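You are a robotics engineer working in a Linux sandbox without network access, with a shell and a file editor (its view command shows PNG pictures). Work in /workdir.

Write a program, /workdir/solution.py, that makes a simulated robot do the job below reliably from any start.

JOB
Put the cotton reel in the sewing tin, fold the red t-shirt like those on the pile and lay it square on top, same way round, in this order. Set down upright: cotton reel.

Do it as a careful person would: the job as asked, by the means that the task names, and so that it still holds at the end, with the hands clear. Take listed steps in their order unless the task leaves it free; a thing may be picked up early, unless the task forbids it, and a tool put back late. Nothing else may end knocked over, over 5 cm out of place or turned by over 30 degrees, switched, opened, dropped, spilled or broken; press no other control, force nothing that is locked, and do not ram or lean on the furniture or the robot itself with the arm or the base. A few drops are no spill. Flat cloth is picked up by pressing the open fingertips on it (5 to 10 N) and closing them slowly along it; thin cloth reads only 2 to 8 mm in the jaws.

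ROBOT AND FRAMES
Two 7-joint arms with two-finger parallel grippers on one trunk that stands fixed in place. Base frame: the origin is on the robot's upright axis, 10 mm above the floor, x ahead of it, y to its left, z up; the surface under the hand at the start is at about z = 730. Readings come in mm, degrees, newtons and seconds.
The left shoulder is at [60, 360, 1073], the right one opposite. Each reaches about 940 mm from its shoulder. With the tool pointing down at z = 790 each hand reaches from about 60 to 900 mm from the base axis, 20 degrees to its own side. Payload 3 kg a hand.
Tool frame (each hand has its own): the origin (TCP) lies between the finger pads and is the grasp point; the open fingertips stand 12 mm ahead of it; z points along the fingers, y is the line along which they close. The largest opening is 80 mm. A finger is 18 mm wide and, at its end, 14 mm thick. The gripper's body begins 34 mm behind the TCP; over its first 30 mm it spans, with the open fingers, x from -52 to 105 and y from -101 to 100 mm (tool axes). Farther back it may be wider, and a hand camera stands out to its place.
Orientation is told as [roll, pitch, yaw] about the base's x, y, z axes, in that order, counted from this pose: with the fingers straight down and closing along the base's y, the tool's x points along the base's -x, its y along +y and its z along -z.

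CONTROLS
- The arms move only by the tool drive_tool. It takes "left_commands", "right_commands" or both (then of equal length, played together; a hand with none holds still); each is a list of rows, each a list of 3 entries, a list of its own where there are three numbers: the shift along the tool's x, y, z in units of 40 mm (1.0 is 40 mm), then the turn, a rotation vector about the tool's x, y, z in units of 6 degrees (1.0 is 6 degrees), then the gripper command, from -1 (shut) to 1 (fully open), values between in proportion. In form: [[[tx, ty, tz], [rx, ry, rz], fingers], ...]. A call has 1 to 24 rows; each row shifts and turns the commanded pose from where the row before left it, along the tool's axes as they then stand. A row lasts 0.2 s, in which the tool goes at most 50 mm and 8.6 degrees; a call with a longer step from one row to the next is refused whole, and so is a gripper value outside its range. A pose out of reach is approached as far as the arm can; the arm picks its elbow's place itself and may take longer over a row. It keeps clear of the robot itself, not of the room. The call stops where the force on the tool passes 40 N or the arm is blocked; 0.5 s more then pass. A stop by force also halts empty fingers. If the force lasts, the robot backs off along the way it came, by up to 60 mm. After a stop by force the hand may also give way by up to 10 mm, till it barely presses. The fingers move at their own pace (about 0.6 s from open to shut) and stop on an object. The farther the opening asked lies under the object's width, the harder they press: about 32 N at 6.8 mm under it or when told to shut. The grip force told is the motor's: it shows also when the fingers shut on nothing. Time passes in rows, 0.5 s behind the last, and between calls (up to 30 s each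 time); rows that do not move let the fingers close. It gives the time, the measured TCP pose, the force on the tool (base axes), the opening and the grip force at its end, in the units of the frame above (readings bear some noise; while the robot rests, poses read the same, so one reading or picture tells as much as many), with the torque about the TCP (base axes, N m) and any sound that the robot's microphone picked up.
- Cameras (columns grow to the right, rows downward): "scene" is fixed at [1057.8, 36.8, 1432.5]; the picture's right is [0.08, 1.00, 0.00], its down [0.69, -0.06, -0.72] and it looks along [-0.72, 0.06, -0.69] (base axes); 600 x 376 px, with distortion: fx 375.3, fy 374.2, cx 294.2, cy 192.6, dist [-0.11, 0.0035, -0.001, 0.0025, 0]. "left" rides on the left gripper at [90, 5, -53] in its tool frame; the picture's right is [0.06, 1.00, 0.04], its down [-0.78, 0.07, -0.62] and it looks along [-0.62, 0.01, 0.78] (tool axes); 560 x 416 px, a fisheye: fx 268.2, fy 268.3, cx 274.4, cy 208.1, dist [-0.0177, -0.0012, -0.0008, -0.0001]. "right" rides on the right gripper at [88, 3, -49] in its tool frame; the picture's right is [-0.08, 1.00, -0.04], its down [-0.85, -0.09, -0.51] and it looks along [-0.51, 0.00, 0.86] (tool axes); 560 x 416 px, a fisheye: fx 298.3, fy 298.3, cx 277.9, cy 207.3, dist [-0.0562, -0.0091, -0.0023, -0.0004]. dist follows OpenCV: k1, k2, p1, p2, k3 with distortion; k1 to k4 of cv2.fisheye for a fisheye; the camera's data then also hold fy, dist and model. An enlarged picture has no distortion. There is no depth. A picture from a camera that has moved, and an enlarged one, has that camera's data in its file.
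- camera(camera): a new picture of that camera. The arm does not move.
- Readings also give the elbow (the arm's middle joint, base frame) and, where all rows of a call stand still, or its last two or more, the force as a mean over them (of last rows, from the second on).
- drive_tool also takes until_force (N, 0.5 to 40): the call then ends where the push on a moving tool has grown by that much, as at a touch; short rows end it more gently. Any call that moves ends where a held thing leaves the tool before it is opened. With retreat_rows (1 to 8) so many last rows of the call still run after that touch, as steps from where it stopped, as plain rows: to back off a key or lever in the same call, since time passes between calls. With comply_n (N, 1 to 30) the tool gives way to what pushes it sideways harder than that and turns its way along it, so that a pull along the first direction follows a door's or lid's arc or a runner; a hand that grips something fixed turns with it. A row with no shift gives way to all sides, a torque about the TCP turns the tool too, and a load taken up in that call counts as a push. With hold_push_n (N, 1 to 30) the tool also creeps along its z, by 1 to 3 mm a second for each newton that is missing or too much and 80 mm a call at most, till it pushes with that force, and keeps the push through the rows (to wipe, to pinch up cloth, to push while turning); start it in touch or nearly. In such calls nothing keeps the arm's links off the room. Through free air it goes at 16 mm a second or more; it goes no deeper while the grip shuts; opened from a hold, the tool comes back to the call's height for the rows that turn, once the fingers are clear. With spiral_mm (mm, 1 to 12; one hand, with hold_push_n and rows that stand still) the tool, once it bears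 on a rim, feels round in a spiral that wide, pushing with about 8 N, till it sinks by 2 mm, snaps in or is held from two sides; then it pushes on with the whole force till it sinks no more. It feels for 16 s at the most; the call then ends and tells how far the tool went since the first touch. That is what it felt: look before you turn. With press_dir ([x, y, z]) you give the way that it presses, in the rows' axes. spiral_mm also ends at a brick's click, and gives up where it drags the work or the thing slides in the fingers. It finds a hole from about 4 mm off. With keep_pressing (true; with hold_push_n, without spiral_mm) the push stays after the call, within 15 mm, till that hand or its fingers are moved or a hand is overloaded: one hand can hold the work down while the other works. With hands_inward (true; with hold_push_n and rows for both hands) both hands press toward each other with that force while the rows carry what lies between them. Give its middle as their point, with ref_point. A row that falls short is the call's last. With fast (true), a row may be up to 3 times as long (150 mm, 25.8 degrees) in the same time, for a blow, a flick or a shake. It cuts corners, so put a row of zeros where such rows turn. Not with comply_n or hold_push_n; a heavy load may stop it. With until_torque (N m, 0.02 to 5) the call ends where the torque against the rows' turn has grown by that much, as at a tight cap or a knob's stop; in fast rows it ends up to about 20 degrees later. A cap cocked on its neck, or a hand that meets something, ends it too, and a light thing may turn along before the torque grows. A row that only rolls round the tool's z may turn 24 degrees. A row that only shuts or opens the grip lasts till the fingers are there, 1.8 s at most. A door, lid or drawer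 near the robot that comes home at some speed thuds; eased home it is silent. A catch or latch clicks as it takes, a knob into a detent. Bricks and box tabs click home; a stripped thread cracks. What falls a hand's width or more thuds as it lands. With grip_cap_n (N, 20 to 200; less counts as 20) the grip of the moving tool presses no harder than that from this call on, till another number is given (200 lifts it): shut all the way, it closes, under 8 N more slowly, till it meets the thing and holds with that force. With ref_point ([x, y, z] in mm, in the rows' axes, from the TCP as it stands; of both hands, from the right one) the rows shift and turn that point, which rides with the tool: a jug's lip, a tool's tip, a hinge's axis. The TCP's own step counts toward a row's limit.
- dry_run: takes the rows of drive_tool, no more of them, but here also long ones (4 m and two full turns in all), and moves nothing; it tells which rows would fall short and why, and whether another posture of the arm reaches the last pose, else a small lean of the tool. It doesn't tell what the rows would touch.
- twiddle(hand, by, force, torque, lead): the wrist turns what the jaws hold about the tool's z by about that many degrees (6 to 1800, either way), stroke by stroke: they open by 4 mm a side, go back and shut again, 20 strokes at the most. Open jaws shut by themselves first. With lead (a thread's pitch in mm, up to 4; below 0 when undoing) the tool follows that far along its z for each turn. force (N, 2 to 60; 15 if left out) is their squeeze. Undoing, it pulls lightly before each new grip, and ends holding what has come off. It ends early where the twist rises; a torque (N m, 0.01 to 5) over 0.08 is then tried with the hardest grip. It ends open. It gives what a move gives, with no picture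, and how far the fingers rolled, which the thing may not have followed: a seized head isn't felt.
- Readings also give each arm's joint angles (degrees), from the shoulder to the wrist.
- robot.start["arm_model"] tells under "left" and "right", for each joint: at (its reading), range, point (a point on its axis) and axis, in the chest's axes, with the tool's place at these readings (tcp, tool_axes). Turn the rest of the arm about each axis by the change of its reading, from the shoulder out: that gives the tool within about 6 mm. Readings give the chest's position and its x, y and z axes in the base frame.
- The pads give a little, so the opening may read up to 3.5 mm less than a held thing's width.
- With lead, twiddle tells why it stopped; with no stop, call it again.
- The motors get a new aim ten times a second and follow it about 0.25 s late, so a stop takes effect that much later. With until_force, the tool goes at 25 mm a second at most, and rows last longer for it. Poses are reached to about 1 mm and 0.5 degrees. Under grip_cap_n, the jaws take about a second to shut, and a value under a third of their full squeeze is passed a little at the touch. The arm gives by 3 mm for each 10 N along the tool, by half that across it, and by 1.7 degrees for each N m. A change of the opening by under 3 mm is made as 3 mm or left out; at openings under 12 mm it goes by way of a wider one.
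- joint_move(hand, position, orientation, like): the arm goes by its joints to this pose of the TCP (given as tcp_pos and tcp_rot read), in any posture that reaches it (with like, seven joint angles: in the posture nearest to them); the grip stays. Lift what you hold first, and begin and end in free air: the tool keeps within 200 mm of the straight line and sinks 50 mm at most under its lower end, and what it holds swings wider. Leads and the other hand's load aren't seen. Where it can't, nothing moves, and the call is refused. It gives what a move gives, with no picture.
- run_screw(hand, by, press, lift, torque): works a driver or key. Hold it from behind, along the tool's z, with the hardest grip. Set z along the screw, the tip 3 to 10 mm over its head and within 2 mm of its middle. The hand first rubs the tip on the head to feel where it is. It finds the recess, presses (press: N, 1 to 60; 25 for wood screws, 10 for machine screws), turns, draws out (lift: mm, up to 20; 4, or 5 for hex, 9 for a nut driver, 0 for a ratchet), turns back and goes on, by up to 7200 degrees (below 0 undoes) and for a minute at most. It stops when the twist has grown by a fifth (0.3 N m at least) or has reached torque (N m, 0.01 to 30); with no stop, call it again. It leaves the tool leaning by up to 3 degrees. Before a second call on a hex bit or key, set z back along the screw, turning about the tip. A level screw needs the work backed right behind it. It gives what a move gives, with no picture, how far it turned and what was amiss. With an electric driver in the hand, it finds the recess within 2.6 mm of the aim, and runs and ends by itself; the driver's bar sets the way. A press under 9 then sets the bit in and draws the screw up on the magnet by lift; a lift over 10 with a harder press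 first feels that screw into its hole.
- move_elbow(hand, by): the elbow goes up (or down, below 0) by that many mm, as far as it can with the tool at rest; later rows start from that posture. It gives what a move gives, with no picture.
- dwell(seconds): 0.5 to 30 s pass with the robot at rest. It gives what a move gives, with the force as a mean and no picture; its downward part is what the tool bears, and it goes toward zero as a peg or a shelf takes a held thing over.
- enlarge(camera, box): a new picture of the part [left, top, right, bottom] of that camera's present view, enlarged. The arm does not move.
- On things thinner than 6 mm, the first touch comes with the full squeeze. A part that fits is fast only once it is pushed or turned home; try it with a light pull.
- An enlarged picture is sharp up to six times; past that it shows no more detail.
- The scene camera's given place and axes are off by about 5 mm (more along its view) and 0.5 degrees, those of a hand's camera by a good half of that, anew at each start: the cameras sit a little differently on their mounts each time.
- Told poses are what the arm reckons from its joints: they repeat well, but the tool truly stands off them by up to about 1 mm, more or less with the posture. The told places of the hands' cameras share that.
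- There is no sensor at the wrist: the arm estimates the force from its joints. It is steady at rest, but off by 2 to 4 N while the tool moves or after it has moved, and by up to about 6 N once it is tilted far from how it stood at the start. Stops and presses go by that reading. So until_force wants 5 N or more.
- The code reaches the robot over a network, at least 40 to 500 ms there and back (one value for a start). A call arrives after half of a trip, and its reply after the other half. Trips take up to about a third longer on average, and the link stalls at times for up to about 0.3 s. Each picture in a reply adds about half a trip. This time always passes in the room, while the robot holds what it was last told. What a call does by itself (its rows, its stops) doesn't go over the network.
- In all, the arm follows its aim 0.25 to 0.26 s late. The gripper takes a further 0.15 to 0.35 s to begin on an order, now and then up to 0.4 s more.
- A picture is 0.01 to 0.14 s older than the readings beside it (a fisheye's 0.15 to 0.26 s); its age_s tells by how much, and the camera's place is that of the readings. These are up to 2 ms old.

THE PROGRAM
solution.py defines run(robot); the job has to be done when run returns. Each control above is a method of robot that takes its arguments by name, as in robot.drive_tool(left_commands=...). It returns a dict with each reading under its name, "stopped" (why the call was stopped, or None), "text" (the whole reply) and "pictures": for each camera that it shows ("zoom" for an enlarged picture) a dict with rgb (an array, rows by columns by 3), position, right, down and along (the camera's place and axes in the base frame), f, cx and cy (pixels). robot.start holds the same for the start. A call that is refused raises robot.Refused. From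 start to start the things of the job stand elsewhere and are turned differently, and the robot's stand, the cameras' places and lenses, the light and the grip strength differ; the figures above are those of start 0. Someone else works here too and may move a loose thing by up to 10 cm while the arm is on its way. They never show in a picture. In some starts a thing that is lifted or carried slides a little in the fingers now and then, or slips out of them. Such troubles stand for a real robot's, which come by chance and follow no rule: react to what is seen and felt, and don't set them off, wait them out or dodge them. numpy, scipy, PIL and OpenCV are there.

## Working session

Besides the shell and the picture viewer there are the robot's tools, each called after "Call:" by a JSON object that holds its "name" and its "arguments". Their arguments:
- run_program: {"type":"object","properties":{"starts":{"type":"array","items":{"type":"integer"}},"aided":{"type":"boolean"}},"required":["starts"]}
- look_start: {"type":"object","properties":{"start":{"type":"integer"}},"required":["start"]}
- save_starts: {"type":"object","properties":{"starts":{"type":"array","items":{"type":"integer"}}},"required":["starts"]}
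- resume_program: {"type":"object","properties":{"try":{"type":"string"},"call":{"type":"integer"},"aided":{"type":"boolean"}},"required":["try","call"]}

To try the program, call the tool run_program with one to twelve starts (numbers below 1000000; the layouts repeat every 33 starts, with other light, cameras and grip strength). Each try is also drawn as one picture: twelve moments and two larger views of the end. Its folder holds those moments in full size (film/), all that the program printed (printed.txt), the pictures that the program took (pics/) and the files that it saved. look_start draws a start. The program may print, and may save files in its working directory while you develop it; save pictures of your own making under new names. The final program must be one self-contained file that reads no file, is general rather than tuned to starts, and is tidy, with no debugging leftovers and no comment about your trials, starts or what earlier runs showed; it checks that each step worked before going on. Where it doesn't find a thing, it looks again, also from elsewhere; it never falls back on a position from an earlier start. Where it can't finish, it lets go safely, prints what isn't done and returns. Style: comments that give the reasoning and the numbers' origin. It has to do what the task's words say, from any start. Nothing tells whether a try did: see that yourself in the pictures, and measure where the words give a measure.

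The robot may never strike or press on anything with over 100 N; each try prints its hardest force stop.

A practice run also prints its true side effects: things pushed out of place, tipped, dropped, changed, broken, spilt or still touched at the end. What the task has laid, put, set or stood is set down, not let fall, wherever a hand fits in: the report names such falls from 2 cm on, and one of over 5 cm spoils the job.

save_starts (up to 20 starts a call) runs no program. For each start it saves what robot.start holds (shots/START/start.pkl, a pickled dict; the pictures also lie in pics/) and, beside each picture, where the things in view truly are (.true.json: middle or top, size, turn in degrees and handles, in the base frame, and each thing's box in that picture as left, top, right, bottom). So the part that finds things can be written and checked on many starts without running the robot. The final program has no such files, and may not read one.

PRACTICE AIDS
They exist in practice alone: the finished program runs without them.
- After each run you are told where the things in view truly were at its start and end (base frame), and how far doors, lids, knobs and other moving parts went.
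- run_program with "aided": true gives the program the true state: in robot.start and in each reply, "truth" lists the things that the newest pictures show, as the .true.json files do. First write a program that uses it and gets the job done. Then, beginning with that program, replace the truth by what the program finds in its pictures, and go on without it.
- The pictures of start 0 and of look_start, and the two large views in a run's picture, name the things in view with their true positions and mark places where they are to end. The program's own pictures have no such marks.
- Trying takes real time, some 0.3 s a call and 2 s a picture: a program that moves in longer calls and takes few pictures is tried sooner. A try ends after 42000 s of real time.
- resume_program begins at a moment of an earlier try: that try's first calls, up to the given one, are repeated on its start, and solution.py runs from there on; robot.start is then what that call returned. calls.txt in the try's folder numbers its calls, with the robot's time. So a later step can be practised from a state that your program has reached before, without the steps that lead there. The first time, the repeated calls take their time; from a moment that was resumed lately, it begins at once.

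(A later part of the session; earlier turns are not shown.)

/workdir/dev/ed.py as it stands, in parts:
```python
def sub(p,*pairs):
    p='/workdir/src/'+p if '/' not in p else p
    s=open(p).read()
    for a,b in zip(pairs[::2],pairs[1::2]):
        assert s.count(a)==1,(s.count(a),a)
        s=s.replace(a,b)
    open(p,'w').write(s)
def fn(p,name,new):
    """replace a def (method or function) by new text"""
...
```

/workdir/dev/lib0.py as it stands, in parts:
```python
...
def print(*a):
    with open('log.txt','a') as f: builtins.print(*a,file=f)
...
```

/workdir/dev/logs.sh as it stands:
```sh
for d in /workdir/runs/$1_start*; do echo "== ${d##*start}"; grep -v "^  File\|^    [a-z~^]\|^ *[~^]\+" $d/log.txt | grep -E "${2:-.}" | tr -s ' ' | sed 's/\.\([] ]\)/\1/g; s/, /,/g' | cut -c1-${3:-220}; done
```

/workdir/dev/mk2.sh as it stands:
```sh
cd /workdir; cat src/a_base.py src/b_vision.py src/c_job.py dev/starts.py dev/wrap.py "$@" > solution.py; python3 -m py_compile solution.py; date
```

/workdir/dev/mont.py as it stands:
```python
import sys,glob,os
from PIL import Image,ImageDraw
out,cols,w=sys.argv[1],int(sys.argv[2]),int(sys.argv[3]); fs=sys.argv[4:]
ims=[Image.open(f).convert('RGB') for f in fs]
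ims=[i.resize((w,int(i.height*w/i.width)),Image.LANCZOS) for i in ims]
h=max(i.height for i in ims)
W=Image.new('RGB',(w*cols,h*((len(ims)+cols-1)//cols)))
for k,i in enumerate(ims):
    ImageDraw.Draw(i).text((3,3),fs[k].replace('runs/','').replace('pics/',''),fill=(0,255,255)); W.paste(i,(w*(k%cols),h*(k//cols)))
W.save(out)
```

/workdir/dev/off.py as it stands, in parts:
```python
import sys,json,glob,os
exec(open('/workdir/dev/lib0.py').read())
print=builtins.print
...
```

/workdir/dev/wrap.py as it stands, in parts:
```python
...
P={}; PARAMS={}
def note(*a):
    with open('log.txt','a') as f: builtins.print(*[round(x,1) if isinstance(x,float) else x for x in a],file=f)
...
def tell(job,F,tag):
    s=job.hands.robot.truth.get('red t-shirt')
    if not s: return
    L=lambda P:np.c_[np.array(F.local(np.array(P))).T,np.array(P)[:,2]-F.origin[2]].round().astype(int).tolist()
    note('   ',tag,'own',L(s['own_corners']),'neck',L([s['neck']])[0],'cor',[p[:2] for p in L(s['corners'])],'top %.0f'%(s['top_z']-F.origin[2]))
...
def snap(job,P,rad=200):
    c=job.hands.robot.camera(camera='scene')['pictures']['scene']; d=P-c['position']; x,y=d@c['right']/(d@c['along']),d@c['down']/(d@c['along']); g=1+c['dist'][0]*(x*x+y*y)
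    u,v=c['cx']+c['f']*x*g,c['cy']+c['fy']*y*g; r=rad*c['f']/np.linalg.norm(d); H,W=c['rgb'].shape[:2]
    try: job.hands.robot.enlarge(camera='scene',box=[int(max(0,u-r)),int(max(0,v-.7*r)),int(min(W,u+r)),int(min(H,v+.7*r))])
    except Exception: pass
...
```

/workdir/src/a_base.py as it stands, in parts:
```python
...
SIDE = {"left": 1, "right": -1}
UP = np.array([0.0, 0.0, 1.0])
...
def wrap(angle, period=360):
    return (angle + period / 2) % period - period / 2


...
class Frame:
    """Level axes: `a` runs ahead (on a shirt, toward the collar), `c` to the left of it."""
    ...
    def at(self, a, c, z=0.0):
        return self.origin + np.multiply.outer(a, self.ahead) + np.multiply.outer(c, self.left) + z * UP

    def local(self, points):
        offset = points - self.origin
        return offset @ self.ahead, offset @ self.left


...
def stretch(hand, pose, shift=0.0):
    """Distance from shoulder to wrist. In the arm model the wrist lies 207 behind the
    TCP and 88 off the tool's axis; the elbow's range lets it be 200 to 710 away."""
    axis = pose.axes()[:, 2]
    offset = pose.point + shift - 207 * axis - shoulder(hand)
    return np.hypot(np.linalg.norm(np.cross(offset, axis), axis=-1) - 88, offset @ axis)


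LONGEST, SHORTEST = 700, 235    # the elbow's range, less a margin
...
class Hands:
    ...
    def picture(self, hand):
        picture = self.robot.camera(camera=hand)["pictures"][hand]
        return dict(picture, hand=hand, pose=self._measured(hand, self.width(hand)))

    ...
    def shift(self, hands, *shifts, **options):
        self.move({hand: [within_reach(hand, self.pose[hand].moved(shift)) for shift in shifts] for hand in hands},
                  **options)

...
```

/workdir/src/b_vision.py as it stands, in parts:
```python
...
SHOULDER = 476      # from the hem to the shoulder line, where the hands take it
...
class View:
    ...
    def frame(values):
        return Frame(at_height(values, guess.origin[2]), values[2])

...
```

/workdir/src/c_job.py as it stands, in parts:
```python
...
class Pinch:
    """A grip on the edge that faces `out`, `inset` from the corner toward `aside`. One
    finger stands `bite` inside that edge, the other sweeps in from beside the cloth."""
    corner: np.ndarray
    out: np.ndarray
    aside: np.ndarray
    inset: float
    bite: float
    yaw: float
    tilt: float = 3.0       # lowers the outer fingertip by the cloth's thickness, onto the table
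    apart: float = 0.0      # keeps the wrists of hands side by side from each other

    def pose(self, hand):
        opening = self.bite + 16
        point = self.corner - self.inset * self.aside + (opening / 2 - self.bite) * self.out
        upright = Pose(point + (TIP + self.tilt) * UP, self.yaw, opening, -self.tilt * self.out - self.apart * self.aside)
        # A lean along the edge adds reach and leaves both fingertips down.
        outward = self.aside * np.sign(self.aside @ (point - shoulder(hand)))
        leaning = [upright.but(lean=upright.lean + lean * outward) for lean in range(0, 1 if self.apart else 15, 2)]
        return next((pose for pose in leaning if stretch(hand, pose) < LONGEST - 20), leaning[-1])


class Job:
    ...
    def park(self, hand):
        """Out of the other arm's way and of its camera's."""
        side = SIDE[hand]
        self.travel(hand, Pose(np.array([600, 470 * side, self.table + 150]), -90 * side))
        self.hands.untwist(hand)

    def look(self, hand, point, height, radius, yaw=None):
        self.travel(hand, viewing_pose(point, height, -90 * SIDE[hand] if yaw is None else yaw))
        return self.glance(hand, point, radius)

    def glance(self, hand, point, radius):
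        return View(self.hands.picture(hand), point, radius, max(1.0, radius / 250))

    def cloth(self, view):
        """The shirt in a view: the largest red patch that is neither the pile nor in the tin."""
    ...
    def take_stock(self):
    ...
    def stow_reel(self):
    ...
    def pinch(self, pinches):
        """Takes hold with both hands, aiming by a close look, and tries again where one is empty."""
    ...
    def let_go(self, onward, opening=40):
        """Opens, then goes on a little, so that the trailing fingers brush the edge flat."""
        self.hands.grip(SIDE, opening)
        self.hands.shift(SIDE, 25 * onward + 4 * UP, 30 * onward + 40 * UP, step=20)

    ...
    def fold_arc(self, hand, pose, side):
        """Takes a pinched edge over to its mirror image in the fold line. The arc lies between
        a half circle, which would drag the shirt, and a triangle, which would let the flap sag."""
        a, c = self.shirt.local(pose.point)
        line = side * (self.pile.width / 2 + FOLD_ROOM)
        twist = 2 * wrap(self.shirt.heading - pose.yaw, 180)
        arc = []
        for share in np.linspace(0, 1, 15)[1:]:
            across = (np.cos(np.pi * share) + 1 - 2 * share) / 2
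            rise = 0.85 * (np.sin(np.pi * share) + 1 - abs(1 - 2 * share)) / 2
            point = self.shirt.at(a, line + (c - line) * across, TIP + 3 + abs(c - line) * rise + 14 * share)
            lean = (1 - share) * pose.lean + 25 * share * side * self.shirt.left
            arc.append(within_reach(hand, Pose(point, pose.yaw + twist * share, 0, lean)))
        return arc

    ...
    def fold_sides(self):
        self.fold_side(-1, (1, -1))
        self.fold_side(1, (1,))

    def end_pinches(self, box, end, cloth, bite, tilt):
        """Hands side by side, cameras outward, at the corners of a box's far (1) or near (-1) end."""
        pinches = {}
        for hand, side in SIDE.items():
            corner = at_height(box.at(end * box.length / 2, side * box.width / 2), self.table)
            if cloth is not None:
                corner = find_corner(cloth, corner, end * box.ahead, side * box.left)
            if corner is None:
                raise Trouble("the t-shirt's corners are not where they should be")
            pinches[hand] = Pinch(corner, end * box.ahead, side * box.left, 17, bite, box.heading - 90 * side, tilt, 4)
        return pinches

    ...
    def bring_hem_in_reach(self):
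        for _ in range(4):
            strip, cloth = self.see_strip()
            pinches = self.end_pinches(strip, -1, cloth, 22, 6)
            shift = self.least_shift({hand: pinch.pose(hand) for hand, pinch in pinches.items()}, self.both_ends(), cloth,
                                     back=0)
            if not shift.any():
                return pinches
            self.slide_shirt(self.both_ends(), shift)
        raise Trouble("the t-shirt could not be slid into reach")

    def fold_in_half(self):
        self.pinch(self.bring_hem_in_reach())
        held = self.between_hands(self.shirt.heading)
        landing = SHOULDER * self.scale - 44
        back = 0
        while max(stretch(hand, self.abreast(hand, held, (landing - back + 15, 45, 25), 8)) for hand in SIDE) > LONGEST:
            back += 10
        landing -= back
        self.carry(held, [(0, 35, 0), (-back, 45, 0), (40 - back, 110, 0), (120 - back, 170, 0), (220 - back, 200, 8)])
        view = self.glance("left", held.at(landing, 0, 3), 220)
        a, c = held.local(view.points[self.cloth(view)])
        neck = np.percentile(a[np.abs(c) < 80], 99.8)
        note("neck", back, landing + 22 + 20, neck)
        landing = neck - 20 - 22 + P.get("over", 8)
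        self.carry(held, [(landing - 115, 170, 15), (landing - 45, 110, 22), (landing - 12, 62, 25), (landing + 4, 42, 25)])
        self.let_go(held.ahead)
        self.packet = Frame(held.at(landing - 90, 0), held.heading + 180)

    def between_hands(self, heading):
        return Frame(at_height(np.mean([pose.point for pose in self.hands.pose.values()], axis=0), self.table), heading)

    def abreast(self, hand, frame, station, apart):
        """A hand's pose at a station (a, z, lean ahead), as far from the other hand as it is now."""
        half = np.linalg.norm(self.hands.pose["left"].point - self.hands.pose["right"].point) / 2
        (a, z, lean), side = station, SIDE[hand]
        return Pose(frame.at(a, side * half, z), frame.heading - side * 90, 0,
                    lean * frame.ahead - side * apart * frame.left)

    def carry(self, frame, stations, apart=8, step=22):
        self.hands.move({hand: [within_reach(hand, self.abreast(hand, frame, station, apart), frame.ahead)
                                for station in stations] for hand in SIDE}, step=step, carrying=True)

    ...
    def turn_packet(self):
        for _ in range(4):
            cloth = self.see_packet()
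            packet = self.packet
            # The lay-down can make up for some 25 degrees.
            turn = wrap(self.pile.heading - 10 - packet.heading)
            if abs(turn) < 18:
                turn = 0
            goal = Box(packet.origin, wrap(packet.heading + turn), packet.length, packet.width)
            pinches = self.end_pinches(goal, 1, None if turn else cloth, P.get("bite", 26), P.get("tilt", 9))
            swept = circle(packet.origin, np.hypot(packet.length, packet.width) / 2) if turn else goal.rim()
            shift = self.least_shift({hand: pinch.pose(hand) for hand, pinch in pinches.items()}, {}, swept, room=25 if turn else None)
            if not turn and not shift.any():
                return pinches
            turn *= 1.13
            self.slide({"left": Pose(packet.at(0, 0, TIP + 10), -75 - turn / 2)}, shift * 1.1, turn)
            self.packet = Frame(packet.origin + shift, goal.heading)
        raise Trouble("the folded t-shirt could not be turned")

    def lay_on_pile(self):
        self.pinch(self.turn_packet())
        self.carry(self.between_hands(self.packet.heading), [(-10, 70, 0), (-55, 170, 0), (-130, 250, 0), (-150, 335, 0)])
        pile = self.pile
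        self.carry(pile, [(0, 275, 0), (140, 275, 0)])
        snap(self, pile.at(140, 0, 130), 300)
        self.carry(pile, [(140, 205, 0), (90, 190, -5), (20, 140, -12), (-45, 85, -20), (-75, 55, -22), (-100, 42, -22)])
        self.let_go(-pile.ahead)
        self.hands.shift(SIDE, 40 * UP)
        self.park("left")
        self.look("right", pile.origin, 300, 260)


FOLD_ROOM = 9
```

View /tmp/a.png

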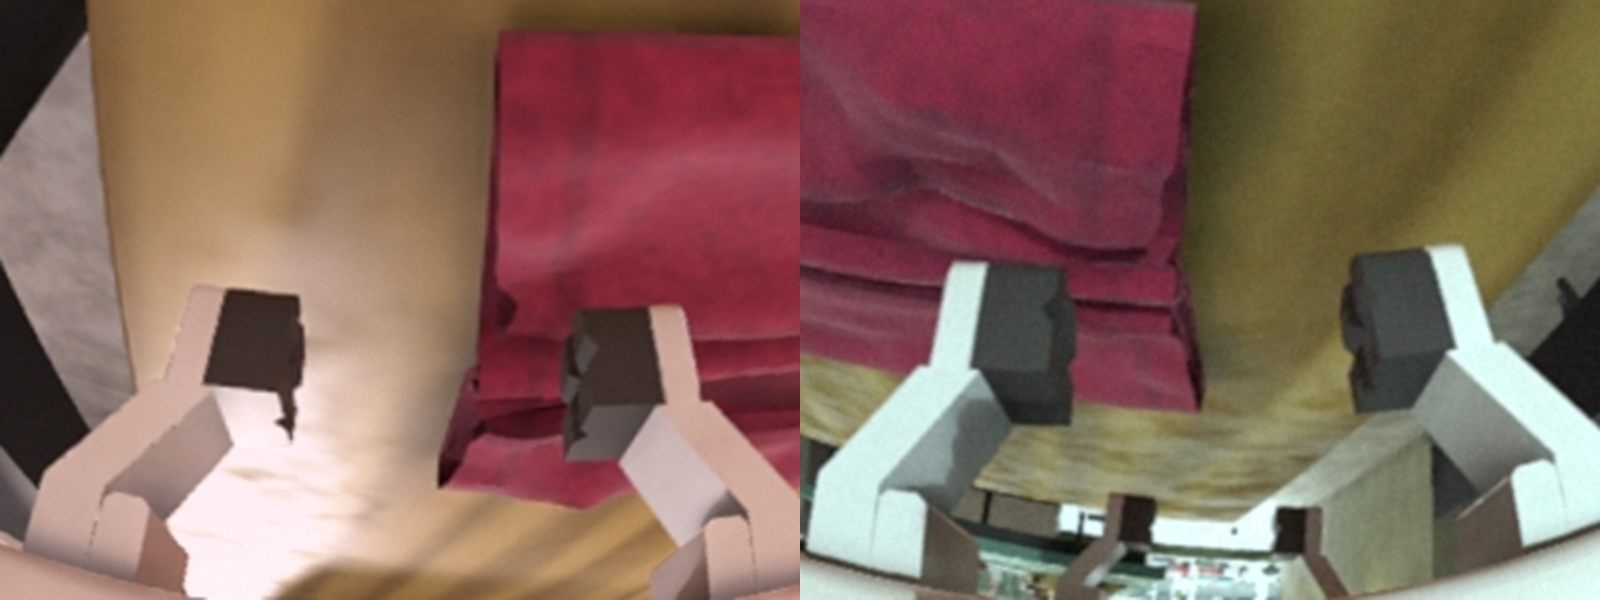

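```bash
cd /workdir && cp src/c_job.py dev/c_job_v3.py && cat dev/ed.py dev/plan.py && python3 - <<'E'
import sys; sys.path.insert(0,'/workdir/dev'); from ed import *
f='src/c_job.py'
sub(f,'''    apart: float = 0.0      # keeps''','''    spare: float = 16.0
    apart: float = 0.0      # keeps''','opening = self.bite + 16','opening = self.bite + self.spare',
'def end_pinches(self, box, end, cloth, bite, tilt):','def end_pinches(self, box, end, cloth, bite, tilt, spare):',
'box.heading - 90 * side, tilt, 4)','box.heading - 90 * side, tilt, spare, 4)',
'self.end_pinches(strip, -1, cloth, 22, 6)','self.end_pinches(strip, -1, cloth, *P["hem"])',
'line = side * (self.pile.width / 2 + FOLD_ROOM)','line = side * (self.pile.width / 2 + FOLD_ROOM - (hand == "right") * P.get("taper", 0))')
fn(f,'fold_in_half','''    def fold_in_half(self):
        self.pinch(self.bring_hem_in_reach())
        held = self.between_hands(self.shirt.heading)
        bite = P["hem"][0]
        landing = SHOULDER * self.scale - 2 * bite
        back = 0
        while max(stretch(hand, self.abreast(hand, held, (landing - back + 15, 45, 0), 8)) for hand in SIDE) > LONGEST \\
                and held.at(-back, 0)[0] > 200 and held.at(220 - back, 0)[0] > self.near_edge + 50:
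            back += 10
        landing -= back
        self.carry(held, [(0, 35, 0), (-back, 45, 0), (40 - back, 110, 0), (120 - back, 170, 0), (220 - back, 200, 0)], wider=P.get("taut", 3))
        view = self.glance("left", held.at(landing, 0, 3), 220)
        a, c = held.local(view.points[self.cloth(view)])
        neck = np.percentile(a[np.abs(c) < 80], 99.8)
        note("neck", back, landing + bite + 20, neck)
        self.hands.picture("right")
        landing = neck - 20 - bite + P.get("over", 8)
        self.carry(held, [(landing - 115, 170, 0), (landing - 45, 110, -5), (landing - 12, 62, -10), (landing + 4, 38, -15)])
        self.let_go(held.ahead)
        self.packet = Frame(held.at(landing - 90, 0), held.heading + 180)
''')
sub(f,'def abreast(self, hand, frame, station, apart):','def abreast(self, hand, frame, station, apart, wider=0):',
'self.hands.pose["right"].point) / 2','self.hands.pose["right"].point) / 2 + wider',
'def carry(self, frame, stations, apart=8, step=22):','def carry(self, frame, stations, apart=8, step=22, wider=0):',
'self.abreast(hand, frame, station, apart), frame.ahead)','self.abreast(hand, frame, station, apart, wider), frame.ahead)',
'turn = wrap(self.pile.heading - 10 - packet.heading)','turn = wrap(self.pile.heading - 5 - packet.heading)',
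'self.end_pinches(goal, 1, None if turn else cloth, P.get("bite", 26), P.get("tilt", 9))','self.end_pinches(goal, P["end"], None if turn else cloth, *P["pk"])',
'turn *= 1.13','turn *= 1.03')
fn(f,'lay_on_pile','''    def lay_on_pile(self):
        self.pinch(self.turn_packet())
        e = P["end"]
        flip = lambda stations: [(e * a, z, e * lean) for a, z, lean in stations]
        held = self.between_hands(self.packet.heading)
        self.carry(held, flip([(-10, 70, 0), (-55, 170, 0)]), wider=P.get("taut", 3))
        self.hands.picture("left"), self.hands.picture("right")
        self.carry(held, flip([(-130, 250, 0), (-150, 335, 0)]))
        pile = self.pile
        d = P["pk"][0] - 26
        self.carry(pile, flip([(0, 275 - d, 0), (135, 275 - d, 0)]))
        snap(self, pile.at(e * 140, 0, 130), 300)
        tell(self, pile, "hang")
        if e > 0:
            self.carry(pile, [(140, 205, 0), (90, 190, -5), (20, 140, -12), (-45, 85, -20), (-70, 55, -22), (-86, 42, -22)])
        else:
            self.carry(pile, [(-135, 215 - d, -5), (-85, 200 - d, -10), (-15 - d / 2, 150 - d / 2, -15), (45 - d, 90, -15),
                              (68 - d, 55, -15), (82 - d, 36, -15)])
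        self.let_go(-e * pile.ahead)
        self.hands.shift(SIDE, 40 * UP)
        self.park("left")
        self.look("right", pile.origin, 300, 260)
''')
E
cat > dev/m_all.py <<'E'
A,B,C=(38,0,-8),(30,2,-5),(30,5,16)
X,Y,Z=(50,2,-14),(40,4,-8),(34,9,16)
PARAMS={0:dict(hem=A,pk=X,end=-1,over=-21),1:dict(hem=B,pk=Y,end=-1,over=-21),2:dict(hem=C,pk=Z,end=-1,over=-29),
 3:dict(hem=A,pk=Y,end=-1,over=-21),5:dict(hem=B,pk=Z,end=-1,over=-29),6:dict(hem=C,pk=X,end=-1,over=-21),
 7:dict(hem=A,pk=Z,end=-1,over=-29),8:dict(hem=B,pk=X,end=-1,over=-21),9:dict(hem=C,pk=Y,end=-1,over=-21),
 33:dict(hem=A,pk=(26,9,16),end=1,over=-5,taper=15),34:dict(hem=B,pk=(26,9,16),end=1,over=-5,taper=25),35:dict(hem=C,pk=(26,9,16),end=1,over=-5,taper=20)}
@guarded
def run(job):
    job.take_stock(); job.stow_reel(); job.fold_sides(); job.fold_in_half(); job.lay_on_pile(); snap(job,job.pile.origin)
E
tail -5 src/c_job.py; bash dev/mk2.sh dev/m_all.py
```

```text
def sub(p,*pairs):
    p='/workdir/src/'+p if '/' not in p else p
    s=open(p).read()
    for a,b in zip(pairs[::2],pairs[1::2]):
        assert s.count(a)==1,(s.count(a),a)
        s=s.replace(a,b)
    open(p,'w').write(s)
def fn(p,name,new):
    """replace a def (method or function) by new text"""
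    import re
    p='/workdir/src/'+p if '/' not in p else p
    L=open(p).read().split('\n')
    I=[i for i,l in enumerate(L) if re.match(r'\s*(def|class) %s\b'%name,l)]; assert len(I)==1,(name,I)
    i=I[0]; ind=len(L[i])-len(L[i].lstrip()); j=i+1
    while j<len(L) and (not L[j].strip() or len(L[j])-len(L[j].lstrip())>ind): j+=1
    while not L[j-1].strip(): j-=1
    if not new: j+=1
    L[i:j]=new.strip('\n').split('\n') if new else []
    open(p,'w').write('\n'.join(L))
import sys,json,glob,pickle
src=''.join(open('/workdir/src/'+f).read() for f in ('a_base.py','b_vision.py','c_job.py'))
exec(compile(src,'src','exec'))
np.set_printoptions(suppress=True,precision=0,linewidth=200)
def truth(n):
    T={}
    for f in glob.glob(f'/workdir/shots/{n}/pics/*.true.json'):
        d=json.load(open(f)); d=d if isinstance(d,list) else d.get('things',d)
        for t in d:
            k=t['name']+('_top' if 'top' in t else '')
            if k.startswith('folded') and k in T and T[k]['centre'][2]>t['centre'][2]+8: continue
            T[k]=t
    return T
class R: pass
def job_for(n):
    r=R(); r.start=pickle.load(open(f'/workdir/shots/{n}/start.pkl','rb')); j=Job(r); T=truth(n)
    s=T['red t-shirt']; o=np.array(s['own_corners'],float); neck=np.array(s['neck'],float)
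    j.table=neck[2]-1
    h=heading_of(o[1]-o[0])-90 if abs(np.linalg.norm(o[1]-o[0])-364)<12 else heading_of(o[2]-o[3])-90
    j.shirt=Frame(at_height(neck-486*direction(h),j.table),h)
    p=T['folded red t-shirt']; j.pile=Box(at_height(p['centre'],j.table+60),p[[k for k in p if 'turn' in k or 'yaw' in k][0]]+88.5,227,205)
    t=T['sewing tin']; j.tin=Disc(at_height(t['centre'],j.table+48),t['size'][0],1,None)
    lying=[j.shirt.at(*shirt_outline(1).T),j.pile.rim(),[j.tin.middle]]
    j.ground=cv2.convexHull(np.concatenate(lying)[:,:2].astype(np.float32))
    return j
if __name__=='__main__':
  for n in range(33):
    try: j=job_for(n)
    except KeyError as e: print(n,'missing',e); continue
    out=[]
    for side in (-1,1):
        P=j.side_pinches(side)
        for hand,p in P.items():
            for pose in (p.pose(),j.fold_arc(p.pose(),side)[-1]):
                out.append('%s%3.0f%s'%(hand[0],stretch(hand,pose),' ' if j.workable(hand,pose,np.zeros((1,3)))[0] else '!'))
        out.append('|')
    print(n,j.shirt.origin[:2],'%3.0f'%j.shirt.heading,*out)
        self.park("left")
        self.look("right", pile.origin, 300, 260)


FOLD_ROOM = 9
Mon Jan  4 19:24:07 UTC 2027
```

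Call:
{"name": "run_program", "arguments": {"starts": [0,1,2,3,5,6,7,8,9,33,34,35], "aided": true}}

```text
start 0: the program ran to its end; ended at 39 s after 14 calls; force stops 1, the hardest at 40 N; side effects: shop pile is still touched; picture: runs/028_start0/film.png
truly, at the start (base frame, mm): cotton reel middle [302.0, 78.0, 756.0], turned 178.0 degrees; sewing tin top [670.0, -136.0, 735.0], turned -11.0 degrees; red t-shirt middle [649.0, 250.0, 733.0], its own corners (two of the hem, then the upper outer ends) [[392.0, 64.0, 732.0], [387.0, 428.0, 733.0], [772.0, 527.0, 733.0], [781.0, -22.0, 733.0]], the middle of its top edge [873.0, 254.0, 732.0], 100% lying open; sewing tin middle [670.0, -136.0, 757.0], turned -11.0 degrees; folded red t-shirt middle [434.0, -210.0, 782.0], turned -91.0 degrees; folded red t-shirt middle [432.0, -209.0, 761.0], turned -90.0 degrees; folded red t-shirt middle [437.0, -217.0, 741.0], turned -93.0 degrees
truly, at the end (base frame, mm): cotton reel middle [302.0, 78.0, 756.0], turned 178.0 degrees; sewing tin top [670.0, -136.0, 735.0], turned -11.0 degrees; red t-shirt middle [649.0, 250.0, 733.0], its own corners (two of the hem, then the upper outer ends) [[393.0, 64.0, 732.0], [387.0, 428.0, 734.0], [772.0, 527.0, 733.0], [781.0, -22.0, 733.0]], the middle of its top edge [873.0, 254.0, 732.0], 100% lying open; folded red t-shirt middle [434.0, -210.0, 780.0], turned -91.0 degrees; folded red t-shirt middle [432.0, -209.0, 761.0], turned -90.0 degrees; folded red t-shirt middle [437.0, -217.0, 741.0], turned -93.0 degrees; sewing tin middle [670.0, -136.0, 757.0], turned -11.0 degrees

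start 1: the program ran to its end; ended at 300 s after 116 calls; force stops 0; side effects: none; picture: runs/028_start1/film.png
truly, at the start (base frame, mm): cotton reel middle [342.0, -21.0, 769.0], turned 152.0 degrees; sewing tin top [673.0, -219.0, 749.0], turned -19.0 degrees; red t-shirt middle [579.0, 242.0, 747.0], its own corners (two of the hem, then the upper outer ends) [[337.0, 36.0, 747.0], [303.0, 399.0, 748.0], [680.0, 527.0, 748.0], [730.0, -20.0, 748.0]], the middle of its top edge [802.0, 262.0, 747.0], 100% lying open; folded red t-shirt middle [440.0, -224.0, 797.0], turned -80.0 degrees; folded red t-shirt middle [441.0, -219.0, 776.0], turned -79.0 degrees; sewing tin middle [673.0, -219.0, 770.0], turned -19.0 degrees; folded red t-shirt middle [449.0, -226.0, 755.0], turned -82.0 degrees
truly, at the end (base frame, mm): cotton reel middle [672.0, -218.0, 773.0], turned 152.0 degrees; sewing tin top [673.0, -219.0, 749.0], turned -19.0 degrees; red t-shirt middle [664.0, 159.0, 756.0], its own corners (two of the hem, then the upper outer ends) [[591.0, 251.0, 760.0], [558.0, 130.0, 760.0], [630.0, 201.0, 760.0], [613.0, 116.0, 753.0]], the middle of its top edge [525.0, 194.0, 747.0], 32% lying open; folded red t-shirt middle [440.0, -224.0, 797.0], turned -80.0 degrees; folded red t-shirt middle [441.0, -219.0, 776.0], turned -79.0 degrees; folded red t-shirt middle [449.0, -226.0, 755.0], turned -82.0 degrees; sewing tin middle [673.0, -219.0, 770.0], turned -19.0 degrees

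start 2: the program ran to its end; ended at 357 s after 163 calls; force stops 0; side effects: none; picture: runs/028_start2/film.png
truly, at the start (base frame, mm): cotton reel middle [467.0, -39.0, 757.0], turned 13.0 degrees; sewing tin top [766.0, -201.0, 738.0], turned 34.0 degrees; red t-shirt middle [571.0, 245.0, 737.0], its own corners (two of the hem, then the upper outer ends) [[368.0, 1.0, 736.0], [272.0, 352.0, 737.0], [621.0, 543.0, 737.0], [766.0, 14.0, 737.0]], the middle of its top edge [787.0, 304.0, 736.0], 100% lying open; folded red t-shirt middle [491.0, -264.0, 786.0], turned -76.0 degrees; folded red t-shirt middle [491.0, -259.0, 765.0], turned -74.0 degrees; folded red t-shirt middle [500.0, -265.0, 745.0], turned -77.0 degrees; sewing tin middle [766.0, -201.0, 757.0], turned 34.0 degrees
truly, at the end (base frame, mm): cotton reel middle [770.0, -199.0, 760.0], turned 13.0 degrees; sewing tin top [766.0, -201.0, 738.0], turned 34.0 degrees; red t-shirt middle [454.0, -267.0, 816.0], its own corners (two of the hem, then the upper outer ends) [[557.0, -193.0, 805.0], [484.0, -313.0, 798.0], [493.0, -230.0, 808.0], [504.0, -318.0, 817.0]], the middle of its top edge [579.0, -237.0, 799.0], 26% lying open; folded red t-shirt middle [491.0, -264.0, 786.0], turned -76.0 degrees; folded red t-shirt middle [491.0, -259.0, 765.0], turned -74.0 degrees; folded red t-shirt middle [500.0, -265.0, 745.0], turned -77.0 degrees; sewing tin middle [766.0, -201.0, 757.0], turned 34.0 degrees

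start 3: the program ran to its end; ended at 147 s after 71 calls; force stops 0; side effects: none; picture: runs/028_start3/film.png
truly, at the start (base frame, mm): cotton reel middle [422.0, 16.0, 772.0], turned 18.0 degrees; sewing tin top [813.0, -153.0, 754.0], turned 2.0 degrees; red t-shirt middle [687.0, 284.0, 752.0], its own corners (two of the hem, then the upper outer ends) [[399.0, 152.0, 751.0], [465.0, 511.0, 752.0], [862.0, 531.0, 752.0], [763.0, -8.0, 752.0]], the middle of its top edge [908.0, 244.0, 751.0], 100% lying open; folded red t-shirt middle [425.0, -160.0, 802.0], turned -105.0 degrees; sewing tin middle [813.0, -153.0, 774.0], turned 2.0 degrees; folded red t-shirt middle [422.0, -160.0, 781.0], turned -104.0 degrees; folded red t-shirt middle [426.0, -169.0, 760.0], turned -107.0 degrees
truly, at the end (base frame, mm): cotton reel middle [814.0, -157.0, 776.0], turned 18.0 degrees; sewing tin top [813.0, -153.0, 754.0], turned 2.0 degrees; red t-shirt middle [688.0, 285.0, 752.0], its own corners (two of the hem, then the upper outer ends) [[399.0, 152.0, 752.0], [465.0, 510.0, 753.0], [862.0, 532.0, 753.0], [763.0, -8.0, 753.0]], the middle of its top edge [908.0, 244.0, 751.0], 100% lying open; folded red t-shirt middle [425.0, -160.0, 802.0], turned -105.0 degrees; folded red t-shirt middle [426.0, -169.0, 760.0], turned -107.0 degrees; folded red t-shirt middle [422.0, -160.0, 781.0], turned -104.0 degrees; sewing tin middle [813.0, -153.0, 774.0], turned 2.0 degrees

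start 5: the program ran to its end; ended at 290 s after 124 calls; force stops 0; side effects: none; picture: runs/028_start5/film.png
truly, at the start (base frame, mm): cotton reel middle [482.0, -18.0, 754.0], turned 27.0 degrees; sewing tin top [814.0, -182.0, 735.0], turned 24.0 degrees; red t-shirt middle [658.0, 271.0, 734.0], its own corners (two of the hem, then the upper outer ends) [[425.0, 56.0, 733.0], [376.0, 417.0, 734.0], [747.0, 560.0, 734.0], [821.0, 17.0, 734.0]], the middle of its top edge [880.0, 302.0, 733.0], 100% lying open; folded red t-shirt middle [529.0, -209.0, 783.0], turned -89.0 degrees; folded red t-shirt middle [527.0, -212.0, 762.0], turned -88.0 degrees; folded red t-shirt middle [533.0, -219.0, 742.0], turned -91.0 degrees; sewing tin middle [814.0, -182.0, 757.0], turned 24.0 degrees
truly, at the end (base frame, mm): cotton reel middle [814.0, -185.0, 758.0], turned 26.0 degrees; sewing tin top [814.0, -182.0, 735.0], turned 24.0 degrees; red t-shirt middle [586.0, 168.0, 742.0], its own corners (two of the hem, then the upper outer ends) [[495.0, 234.0, 750.0], [510.0, 138.0, 741.0], [542.0, 229.0, 741.0], [546.0, 127.0, 745.0]], the middle of its top edge [445.0, 184.0, 733.0], 31% lying open; folded red t-shirt middle [532.0, -210.0, 783.0], turned -89.0 degrees; folded red t-shirt middle [529.0, -211.0, 762.0], turned -88.0 degrees; folded red t-shirt middle [533.0, -219.0, 742.0], turned -91.0 degrees

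start 6: the program ran to its end; ended at 243 s after 97 calls; force stops 0; side effects: none; picture: runs/028_start6/film.png
truly, at the start (base frame, mm): cotton reel middle [370.0, 37.0, 755.0], turned 116.0 degrees; sewing tin top [780.0, -131.0, 735.0], turned -8.0 degrees; red t-shirt middle [615.0, 328.0, 733.0], its own corners (two of the hem, then the upper outer ends) [[366.0, 132.0, 733.0], [345.0, 496.0, 734.0], [726.0, 609.0, 734.0], [757.0, 61.0, 734.0]], the middle of its top edge [838.0, 341.0, 733.0], 100% lying open; folded red t-shirt middle [425.0, -155.0, 783.0], turned -90.0 degrees; folded red t-shirt middle [423.0, -154.0, 762.0], turned -88.0 degrees; folded red t-shirt middle [428.0, -162.0, 741.0], turned -91.0 degrees; sewing tin middle [780.0, -131.0, 755.0], turned -8.0 degrees
truly, at the end (base frame, mm): cotton reel middle [779.0, -138.0, 758.0], turned 116.0 degrees; sewing tin top [780.0, -131.0, 735.0], turned -8.0 degrees; red t-shirt middle [619.0, 196.0, 737.0], its own corners (two of the hem, then the upper outer ends) [[373.0, 160.0, 746.0], [372.0, 225.0, 753.0], [747.0, 144.0, 745.0], [740.0, 250.0, 740.0]], the middle of its top edge [839.0, 198.0, 733.0], 52% lying open; folded red t-shirt middle [423.0, -154.0, 762.0], turned -88.0 degrees; folded red t-shirt middle [425.0, -155.0, 783.0], turned -90.0 degrees; folded red t-shirt middle [428.0, -162.0, 741.0], turned -91.0 degrees

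start 7: the program ran to its end; ended at 204 s after 89 calls; force stops 0; side effects: none; picture: runs/028_start7/film.png
truly, at the start (base frame, mm): cotton reel middle [479.0, -124.0, 767.0], turned -3.0 degrees; sewing tin top [658.0, -310.0, 748.0], turned -9.0 degrees; red t-shirt middle [684.0, 193.0, 746.0], its own corners (two of the hem, then the upper outer ends) [[409.0, 34.0, 746.0], [441.0, 397.0, 747.0], [834.0, 455.0, 747.0], [786.0, -92.0, 747.0]], the middle of its top edge [907.0, 173.0, 746.0], 100% lying open; sewing tin middle [658.0, -310.0, 771.0], turned -9.0 degrees; folded red t-shirt middle [411.0, -299.0, 796.0], turned -99.0 degrees; folded red t-shirt middle [413.0, -297.0, 775.0], turned -98.0 degrees; folded red t-shirt middle [416.0, -305.0, 754.0], turned -101.0 degrees
truly, at the end (base frame, mm): cotton reel middle [657.0, -310.0, 771.0], turned -3.0 degrees; sewing tin top [658.0, -310.0, 748.0], turned -9.0 degrees; red t-shirt middle [669.0, 93.0, 751.0], its own corners (two of the hem, then the upper outer ends) [[420.0, 102.0, 754.0], [426.0, 185.0, 763.0], [783.0, 21.0, 760.0], [794.0, 123.0, 756.0]], the middle of its top edge [887.0, 48.0, 746.0], 55% lying open; sewing tin middle [658.0, -310.0, 771.0], turned -9.0 degrees; folded red t-shirt middle [411.0, -299.0, 796.0], turned -99.0 degrees; folded red t-shirt middle [413.0, -297.0, 775.0], turned -98.0 degrees; folded red t-shirt middle [416.0, -305.0, 754.0], turned -101.0 degrees

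start 8: the program ran to its end; ended at 391 s after 154 calls; force stops 0; side effects: none; picture: runs/028_start8/film.png
truly, at the start (base frame, mm): cotton reel middle [448.0, -93.0, 762.0], turned 12.0 degrees; sewing tin top [796.0, -247.0, 743.0], turned 5.0 degrees; red t-shirt middle [593.0, 208.0, 741.0], its own corners (two of the hem, then the upper outer ends) [[333.0, 27.0, 741.0], [334.0, 391.0, 742.0], [721.0, 482.0, 742.0], [719.0, -67.0, 742.0]], the middle of its top edge [817.0, 208.0, 741.0], 100% lying open; folded red t-shirt middle [452.0, -284.0, 791.0], turned -89.0 degrees; folded red t-shirt middle [453.0, -280.0, 770.0], turned -88.0 degrees; folded red t-shirt middle [459.0, -288.0, 749.0], turned -91.0 degrees; sewing tin middle [796.0, -247.0, 766.0], turned 5.0 degrees
truly, at the end (base frame, mm): cotton reel middle [795.0, -244.0, 766.0], turned 12.0 degrees; sewing tin top [796.0, -247.0, 743.0], turned 5.0 degrees; red t-shirt middle [452.0, -259.0, 804.0], its own corners (two of the hem, then the upper outer ends) [[538.0, -93.0, 749.0], [592.0, -218.0, 788.0], [452.0, -331.0, 811.0], [412.0, -179.0, 811.0]], the middle of its top edge [541.0, -273.0, 812.0], 32% lying open; folded red t-shirt middle [452.0, -284.0, 791.0], turned -89.0 degrees; folded red t-shirt middle [453.0, -280.0, 770.0], turned -88.0 degrees; folded red t-shirt middle [459.0, -288.0, 749.0], turned -91.0 degrees; sewing tin middle [796.0, -247.0, 766.0], turned 5.0 degrees

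start 9: the program ran to its end; ended at 348 s after 158 calls; force stops 0; side effects: none; picture: runs/028_start9/film.png
truly, at the start (base frame, mm): cotton reel middle [550.0, -40.0, 757.0], turned 41.0 degrees; sewing tin top [795.0, -135.0, 735.0], turned 2.0 degrees; red t-shirt middle [584.0, 280.0, 734.0], its own corners (two of the hem, then the upper outer ends) [[373.0, 42.0, 733.0], [289.0, 397.0, 734.0], [643.0, 577.0, 734.0], [771.0, 43.0, 734.0]], the middle of its top edge [801.0, 332.0, 733.0], 100% lying open; folded red t-shirt middle [528.0, -228.0, 783.0], turned -76.0 degrees; folded red t-shirt middle [529.0, -226.0, 763.0], turned -75.0 degrees; folded red t-shirt middle [534.0, -232.0, 742.0], turned -78.0 degrees; sewing tin middle [795.0, -135.0, 755.0], turned 2.0 degrees
truly, at the end (base frame, mm): cotton reel middle [799.0, -135.0, 761.0], turned 41.0 degrees; sewing tin top [795.0, -135.0, 735.0], turned 2.0 degrees; red t-shirt middle [503.0, -279.0, 811.0], its own corners (two of the hem, then the upper outer ends) [[605.0, -143.0, 816.0], [608.0, -249.0, 812.0], [513.0, -233.0, 804.0], [550.0, -312.0, 820.0]], the middle of its top edge [544.0, -380.0, 795.0], 31% lying open; folded red t-shirt middle [528.0, -228.0, 783.0], turned -76.0 degrees; folded red t-shirt middle [529.0, -225.0, 763.0], turned -75.0 degrees; folded red t-shirt middle [534.0, -232.0, 742.0], turned -78.0 degrees; sewing tin middle [795.0, -135.0, 755.0], turned 2.0 degrees

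start 33: the program ran to its end; ended at 287 s after 125 calls; force stops 0; side effects: none; picture: runs/028_start33/film.png
truly, at the start (base frame, mm): cotton reel middle [302.0, 78.0, 756.0], turned 178.0 degrees; sewing tin top [670.0, -136.0, 735.0], turned -11.0 degrees; red t-shirt middle [649.0, 250.0, 733.0], its own corners (two of the hem, then the upper outer ends) [[392.0, 64.0, 732.0], [387.0, 428.0, 733.0], [772.0, 527.0, 733.0], [781.0, -22.0, 733.0]], the middle of its top edge [873.0, 254.0, 732.0], 100% lying open; folded red t-shirt middle [434.0, -210.0, 782.0], turned -91.0 degrees; folded red t-shirt middle [432.0, -209.0, 761.0], turned -90.0 degrees; sewing tin middle [670.0, -136.0, 757.0], turned -11.0 degrees; folded red t-shirt middle [437.0, -217.0, 741.0], turned -93.0 degrees
truly, at the end (base frame, mm): cotton reel middle [671.0, -134.0, 760.0], turned 177.0 degrees; sewing tin top [670.0, -136.0, 735.0], turned -11.0 degrees; red t-shirt middle [548.0, 193.0, 742.0], its own corners (two of the hem, then the upper outer ends) [[471.0, 265.0, 761.0], [466.0, 213.0, 738.0], [511.0, 248.0, 740.0], [513.0, 171.0, 737.0]], the middle of its top edge [419.0, 239.0, 732.0], 29% lying open; sewing tin middle [670.0, -136.0, 757.0], turned -11.0 degrees; folded red t-shirt middle [434.0, -210.0, 782.0], turned -91.0 degrees; folded red t-shirt middle [432.0, -209.0, 761.0], turned -90.0 degrees; folded red t-shirt middle [437.0, -217.0, 741.0], turned -93.0 degrees

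start 34: the program ran to its end; ended at 377 s after 144 calls; force stops 0; side effects: none; picture: runs/028_start34/film.png
truly, at the start (base frame, mm): cotton reel middle [342.0, -21.0, 769.0], turned 152.0 degrees; sewing tin top [673.0, -219.0, 749.0], turned -19.0 degrees; red t-shirt middle [579.0, 242.0, 747.0], its own corners (two of the hem, then the upper outer ends) [[337.0, 36.0, 747.0], [303.0, 399.0, 748.0], [680.0, 527.0, 748.0], [730.0, -20.0, 748.0]], the middle of its top edge [802.0, 262.0, 747.0], 100% lying open; sewing tin middle [673.0, -219.0, 770.0], turned -19.0 degrees; folded red t-shirt middle [440.0, -224.0, 797.0], turned -80.0 degrees; folded red t-shirt middle [441.0, -219.0, 776.0], turned -79.0 degrees; folded red t-shirt middle [449.0, -226.0, 755.0], turned -82.0 degrees
truly, at the end (base frame, mm): cotton reel middle [674.0, -220.0, 773.0], turned 152.0 degrees; sewing tin top [673.0, -219.0, 749.0], turned -19.0 degrees; red t-shirt middle [430.0, -228.0, 818.0], its own corners (two of the hem, then the upper outer ends) [[522.0, -171.0, 812.0], [531.0, -256.0, 816.0], [473.0, -186.0, 824.0], [499.0, -266.0, 828.0]], the middle of its top edge [562.0, -207.0, 805.0], 29% lying open; folded red t-shirt middle [440.0, -224.0, 797.0], turned -80.0 degrees; folded red t-shirt middle [441.0, -219.0, 776.0], turned -79.0 degrees; folded red t-shirt middle [449.0, -226.0, 755.0], turned -82.0 degrees; sewing tin middle [673.0, -219.0, 770.0], turned -19.0 degrees

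start 35: the program ran to its end; ended at 315 s after 143 calls; force stops 0; side effects: none; picture: runs/028_start35/film.png
truly, at the start (base frame, mm): cotton reel middle [467.0, -39.0, 757.0], turned 13.0 degrees; sewing tin top [766.0, -201.0, 738.0], turned 34.0 degrees; red t-shirt middle [571.0, 245.0, 737.0], its own corners (two of the hem, then the upper outer ends) [[368.0, 1.0, 736.0], [272.0, 352.0, 737.0], [621.0, 543.0, 737.0], [766.0, 14.0, 737.0]], the middle of its top edge [787.0, 304.0, 736.0], 100% lying open; folded red t-shirt middle [491.0, -264.0, 786.0], turned -76.0 degrees; folded red t-shirt middle [491.0, -259.0, 765.0], turned -74.0 degrees; folded red t-shirt middle [500.0, -265.0, 745.0], turned -77.0 degrees; sewing tin middle [766.0, -201.0, 757.0], turned 34.0 degrees
truly, at the end (base frame, mm): cotton reel middle [768.0, -208.0, 760.0], turned 13.0 degrees; sewing tin top [766.0, -201.0, 738.0], turned 34.0 degrees; red t-shirt middle [480.0, -266.0, 809.0], its own corners (two of the hem, then the upper outer ends) [[569.0, -186.0, 799.0], [591.0, -320.0, 800.0], [516.0, -213.0, 807.0], [545.0, -299.0, 814.0]], the middle of its top edge [606.0, -225.0, 797.0], 29% lying open; folded red t-shirt middle [491.0, -264.0, 786.0], turned -76.0 degrees; folded red t-shirt middle [491.0, -259.0, 765.0], turned -74.0 degrees; folded red t-shirt middle [500.0, -265.0, 745.0], turned -77.0 degrees; sewing tin middle [766.0, -201.0, 757.0], turned 34.0 degrees
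```

```bash
cd /workdir; bash dev/logs.sh 028 "FAIL|STOP|reach|END|hang|^neck" 230; tail -3 runs/028_start0/calls.txt | cut -c1-300
```

```text
== 0
 #14 STOP stopped in row 21 (right hand): the force on the tool passed its limit at 40 N (the readings are from after th
FAIL Trouble('the arm was stopped in row 21 (right hand): the force on the tool passed its limit at 40 N (the readings are from after the stop); the commanded pose is now the measured one') ['take_stock:670','feel:273','go:251','m
== 1
neck 30 438.6 428.0
FAIL Trouble('a pose was out of reach') ['lay_on_pile:968','pinch:770','travel:537','go:251','move:248','play:231','move:248','play:229']
== 2
neck 90 376.7 365.5
 END own [[77,55,10],[-21,-46,3],[7,33,13],[-2,-55,22]] neck [89,7,4] cor [[74,103],[-146,89],[-95,-103],[84,-100]] top 49
== 3
FAIL Trouble('the t-shirt could not be slid into reach') ['fold_sides:872','fold_side:866','bring_side_in_reach:863']
== 33
neck 130 325.2 315.4
FAIL Trouble('a pose was out of reach') ['lay_on_pile:968','pinch:770','travel:537','go:251','move:248','play:231','move:248','play:229']
== 34
neck 50 417.9 403.3
 END own [[90,40,5],[87,-45,9],[39,32,17],[54,-51,21]] neck [124,-1,-2] cor [[113,103],[-118,92],[-115,-93],[112,-107]] top 35
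== 35
neck 70 396.1 382.3
 END own [[96,58,3],[87,-77,4],[38,44,11],[47,-46,18]] neck [123,12,1] cor [[115,106],[-119,91],[-113,-97],[115,-103]] top 34
== 5
neck 160 303.3 297.7
FAIL Trouble('a pose was out of reach') ['lay_on_pile:968','pinch:770','travel:537','go:251','move:248','play:231','move:248','play:229']
== 6
FAIL Trouble("the t-shirt's edge is not where it was seen") ['fold_in_half:907','pinch:774']
== 7
FAIL Trouble('a pose was out of reach') ['fold_in_half:907','bring_hem_in_reach:897','see_strip:888','survey:566','park:542','travel:537','go:251','move:248','play:231','move:248','play:229']
== 8
neck 80 383.1 376.5
 END own [[87,195,-52],[142,71,-13],[3,-43,10],[-39,108,10]] neck [91,15,11] cor [[81,200],[-118,98],[-58,-99],[96,-91]] top 33
== 9
neck 90 374.9 355.6
 END own [[93,71,23],[73,-33,19],[-16,3,11],[3,-83,27]] neck [-17,-148,2] cor [[93,124],[-119,52],[-99,-145],[76,-116]] top 55
12 33.5 s drive_tool
13 34.6 s drive_tool
14 39.2 s drive_tool
```

```bash
cd /workdir && for s in 1 5 33 7; do echo == $s; grep -v FAIL runs/028_start$s/log.txt | tail -7 | grep -v "^real" | tr -s ' ' | cut -c1-200; done; for s in 3 6; do echo == $s; grep -v FAIL runs/028_start$s/log.txt | tail -9 | tr -s ' ' | cut -c1-150; done; fs=""; for s in 1 2 5 8 9 33 34 35; do fs="$fs $(python3 - $s <<'E'
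import sys,glob,json
fs=sorted(glob.glob('/workdir/runs/028_start%s/pics/*.png'%sys.argv[1]))
# first left picture after the first left,right pair with consecutive numbers
n=lambda f:int(f.split('/')[-1][:3])
i=[i for i in range(3,len(fs)-2) if 'left' in fs[i] and 'right' in fs[i+1] and n(fs[i+1])==n(fs[i])+1][0]
print(fs[i],fs[i+1],fs[i+2])
E
)"; done; python3 dev/mont.py /tmp/a.png 6 330 $fs
```

```text
== 1
 own [[-74, 67, 18], [-79, -44, 20], [-20, 37, 16], [-22, -56, 10]] neck [-127, -2, 2] cor [[117, -111], [128, 105], [-123, 94], [-117, -106]] top 54
#102-108 t281 slide [ 0. 44. 0.] 185.0
#108-112 t289 see_packet [652. 168. 746.] h-14.2 266x222
 own [[-79, 66, 14], [-82, -60, 14], [-29, 27, 14], [-25, -60, 8]] neck [-129, -6, 2] cor [[-124, 91], [-119, -110], [117, -119], [126, 96]] top 50
 #115 right n: row 19 (row 19: the arm would meet the other arm; short by 29.0 mm and 3.0 degrees) [38.9, 35.1, 4.7, 107.9, -6.1, 34.3, -28.3]
 #116 right n: row 1 (row 1: the arm would meet the other arm; short by 28.0 mm and 3.0 degrees) [38.9, 35.1, 4.7, 107.9, -6.0, 34.3, -28.3]
== 5
 own [[-86, 52, 21], [-66, -46, 9], [-40, 53, 9], [-29, -51, 14]] neck [-133, -2, 1] cor [[-130, -98], [119, -109], [113, 101], [-125, 94]] top 42
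#110-116 t274 slide [0. 0. 0.] 173.8
#116-120 t281 see_packet [568. 167. 732.] h-6.0 261x217
 own [[-79, 59, 18], [-54, -35, 9], [-32, 59, 9], [-17, -42, 13]] neck [-124, 4, 1] cor [[-117, 101], [-120, -91], [130, -102], [124, 109]] top 42
 #123 right n: row 18 (row 18: the arm would meet the other arm; short by 17.0 mm and 3.0 degrees) [19.4, 29.4, 28.2, 122.6, -27.8, 32.8, -16.1]
 #124 right n: row 1 (row 1: the arm would meet the other arm; short by 22.0 mm and 4.0 degrees) [19.3, 29.4, 28.3, 122.6, -27.8, 32.7, -16.2]
== 33
 own [[-70, 51, 34], [-79, -1, 10], [-40, 47, 9], [-15, -31, 5]] neck [-125, 7, 1] cor [[-117, -99], [118, -99], [117, 106], [-117, 103]] top 52
#111-117 t269 slide [-99. 55. 0.] 177.0
#117-121 t278 see_packet [533. 197. 731.] h-18.8 249x202
 own [[-81, 44, 30], [-69, -6, 7], [-37, 41, 9], [-11, -31, 6]] neck [-122, 3, 1] cor [[-114, 99], [-112, -100], [122, -102], [119, 100]] top 51
 #124 right n: row 18 (row 18: the arm would meet the other arm; short by 9.0 mm and 2.0 degrees) [19.0, 45.8, 20.4, 90.8, -15.0, 47.0, -26.8]
 #125 right n: row 1 (row 1: the arm would meet the other arm; short by 37.0 mm and 6.0 degrees) [19.0, 45.9, 20.4, 90.9, -15.0, 46.8, -26.9]
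== 7
#64-71 t163 slide [ -0. -125. 0.]
#71-75 t174 see_shirt [418. 131. 745.] -4.7
 shut 2.7/12 2.0/42 lean 3 14
#79-83 t194 close_on l w2.3 g32 z14 r w2.0 g42 z14
 #88 right n: row 3 (row 3: the arm would meet the other arm; short by 7.0 mm and 3.0 degrees) [9.1, 40.5, 42.7, 114.7, -39.3, 32.2, -99.0]
 #89 right n: row 1 (row 1: the arm would meet the other arm; short by 42.0 mm and 6.0 degrees) [9.0, 40.5, 42.7, 114.7, -39.4, 32.1, -99.0]
== 3
#36-39 t85 see_shirt [428. 334. 751.] -10.6
#39-44 t96 slide [ 0. 35. 0.]
#44-48 t103 see_shirt [428. 336. 751.] -10.7
#48-53 t113 slide [ 0. 35. 0.]
#53-57 t120 see_shirt [429. 334. 751.] -10.5
#57-62 t130 slide [ 0. 35. 0.]
#62-66 t137 see_shirt [429. 334. 751.] -10.5
#66-71 t147 slide [ 0. 35. 0.]
real 192.8
== 6
#63-67 t165 see_shirt [355. 108. 732.] 6.1
 shut 3.4/30 3.0/4 lean 3 3
#71-75 t185 close_on l w3.4 g30 z13 r w2.2 g26 z14
#78-83 t204 see_strip [593. 127. 736.] h0.4 468x199
 own [[-230, -40, 9], [-233, 25, 18], [141, -56, 12], [136, 49, 6]] neck [234, -3, -3] cor [[225, 101], [-244, 87], [-238, -99], [224, -106]] top 18
#83-89 t221 slide [12. 75. 0.]
#89-93 t232 see_strip [603. 197. 736.] h0.5 473x200
 own [[-230, -35, 10], [-230, 30, 17], [144, -54, 9], [138, 52, 4]] neck [236, -1, -3] cor [[228, 102], [-240, 91], [-241, -93], [225, -105]] top 17
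real 744.3
```

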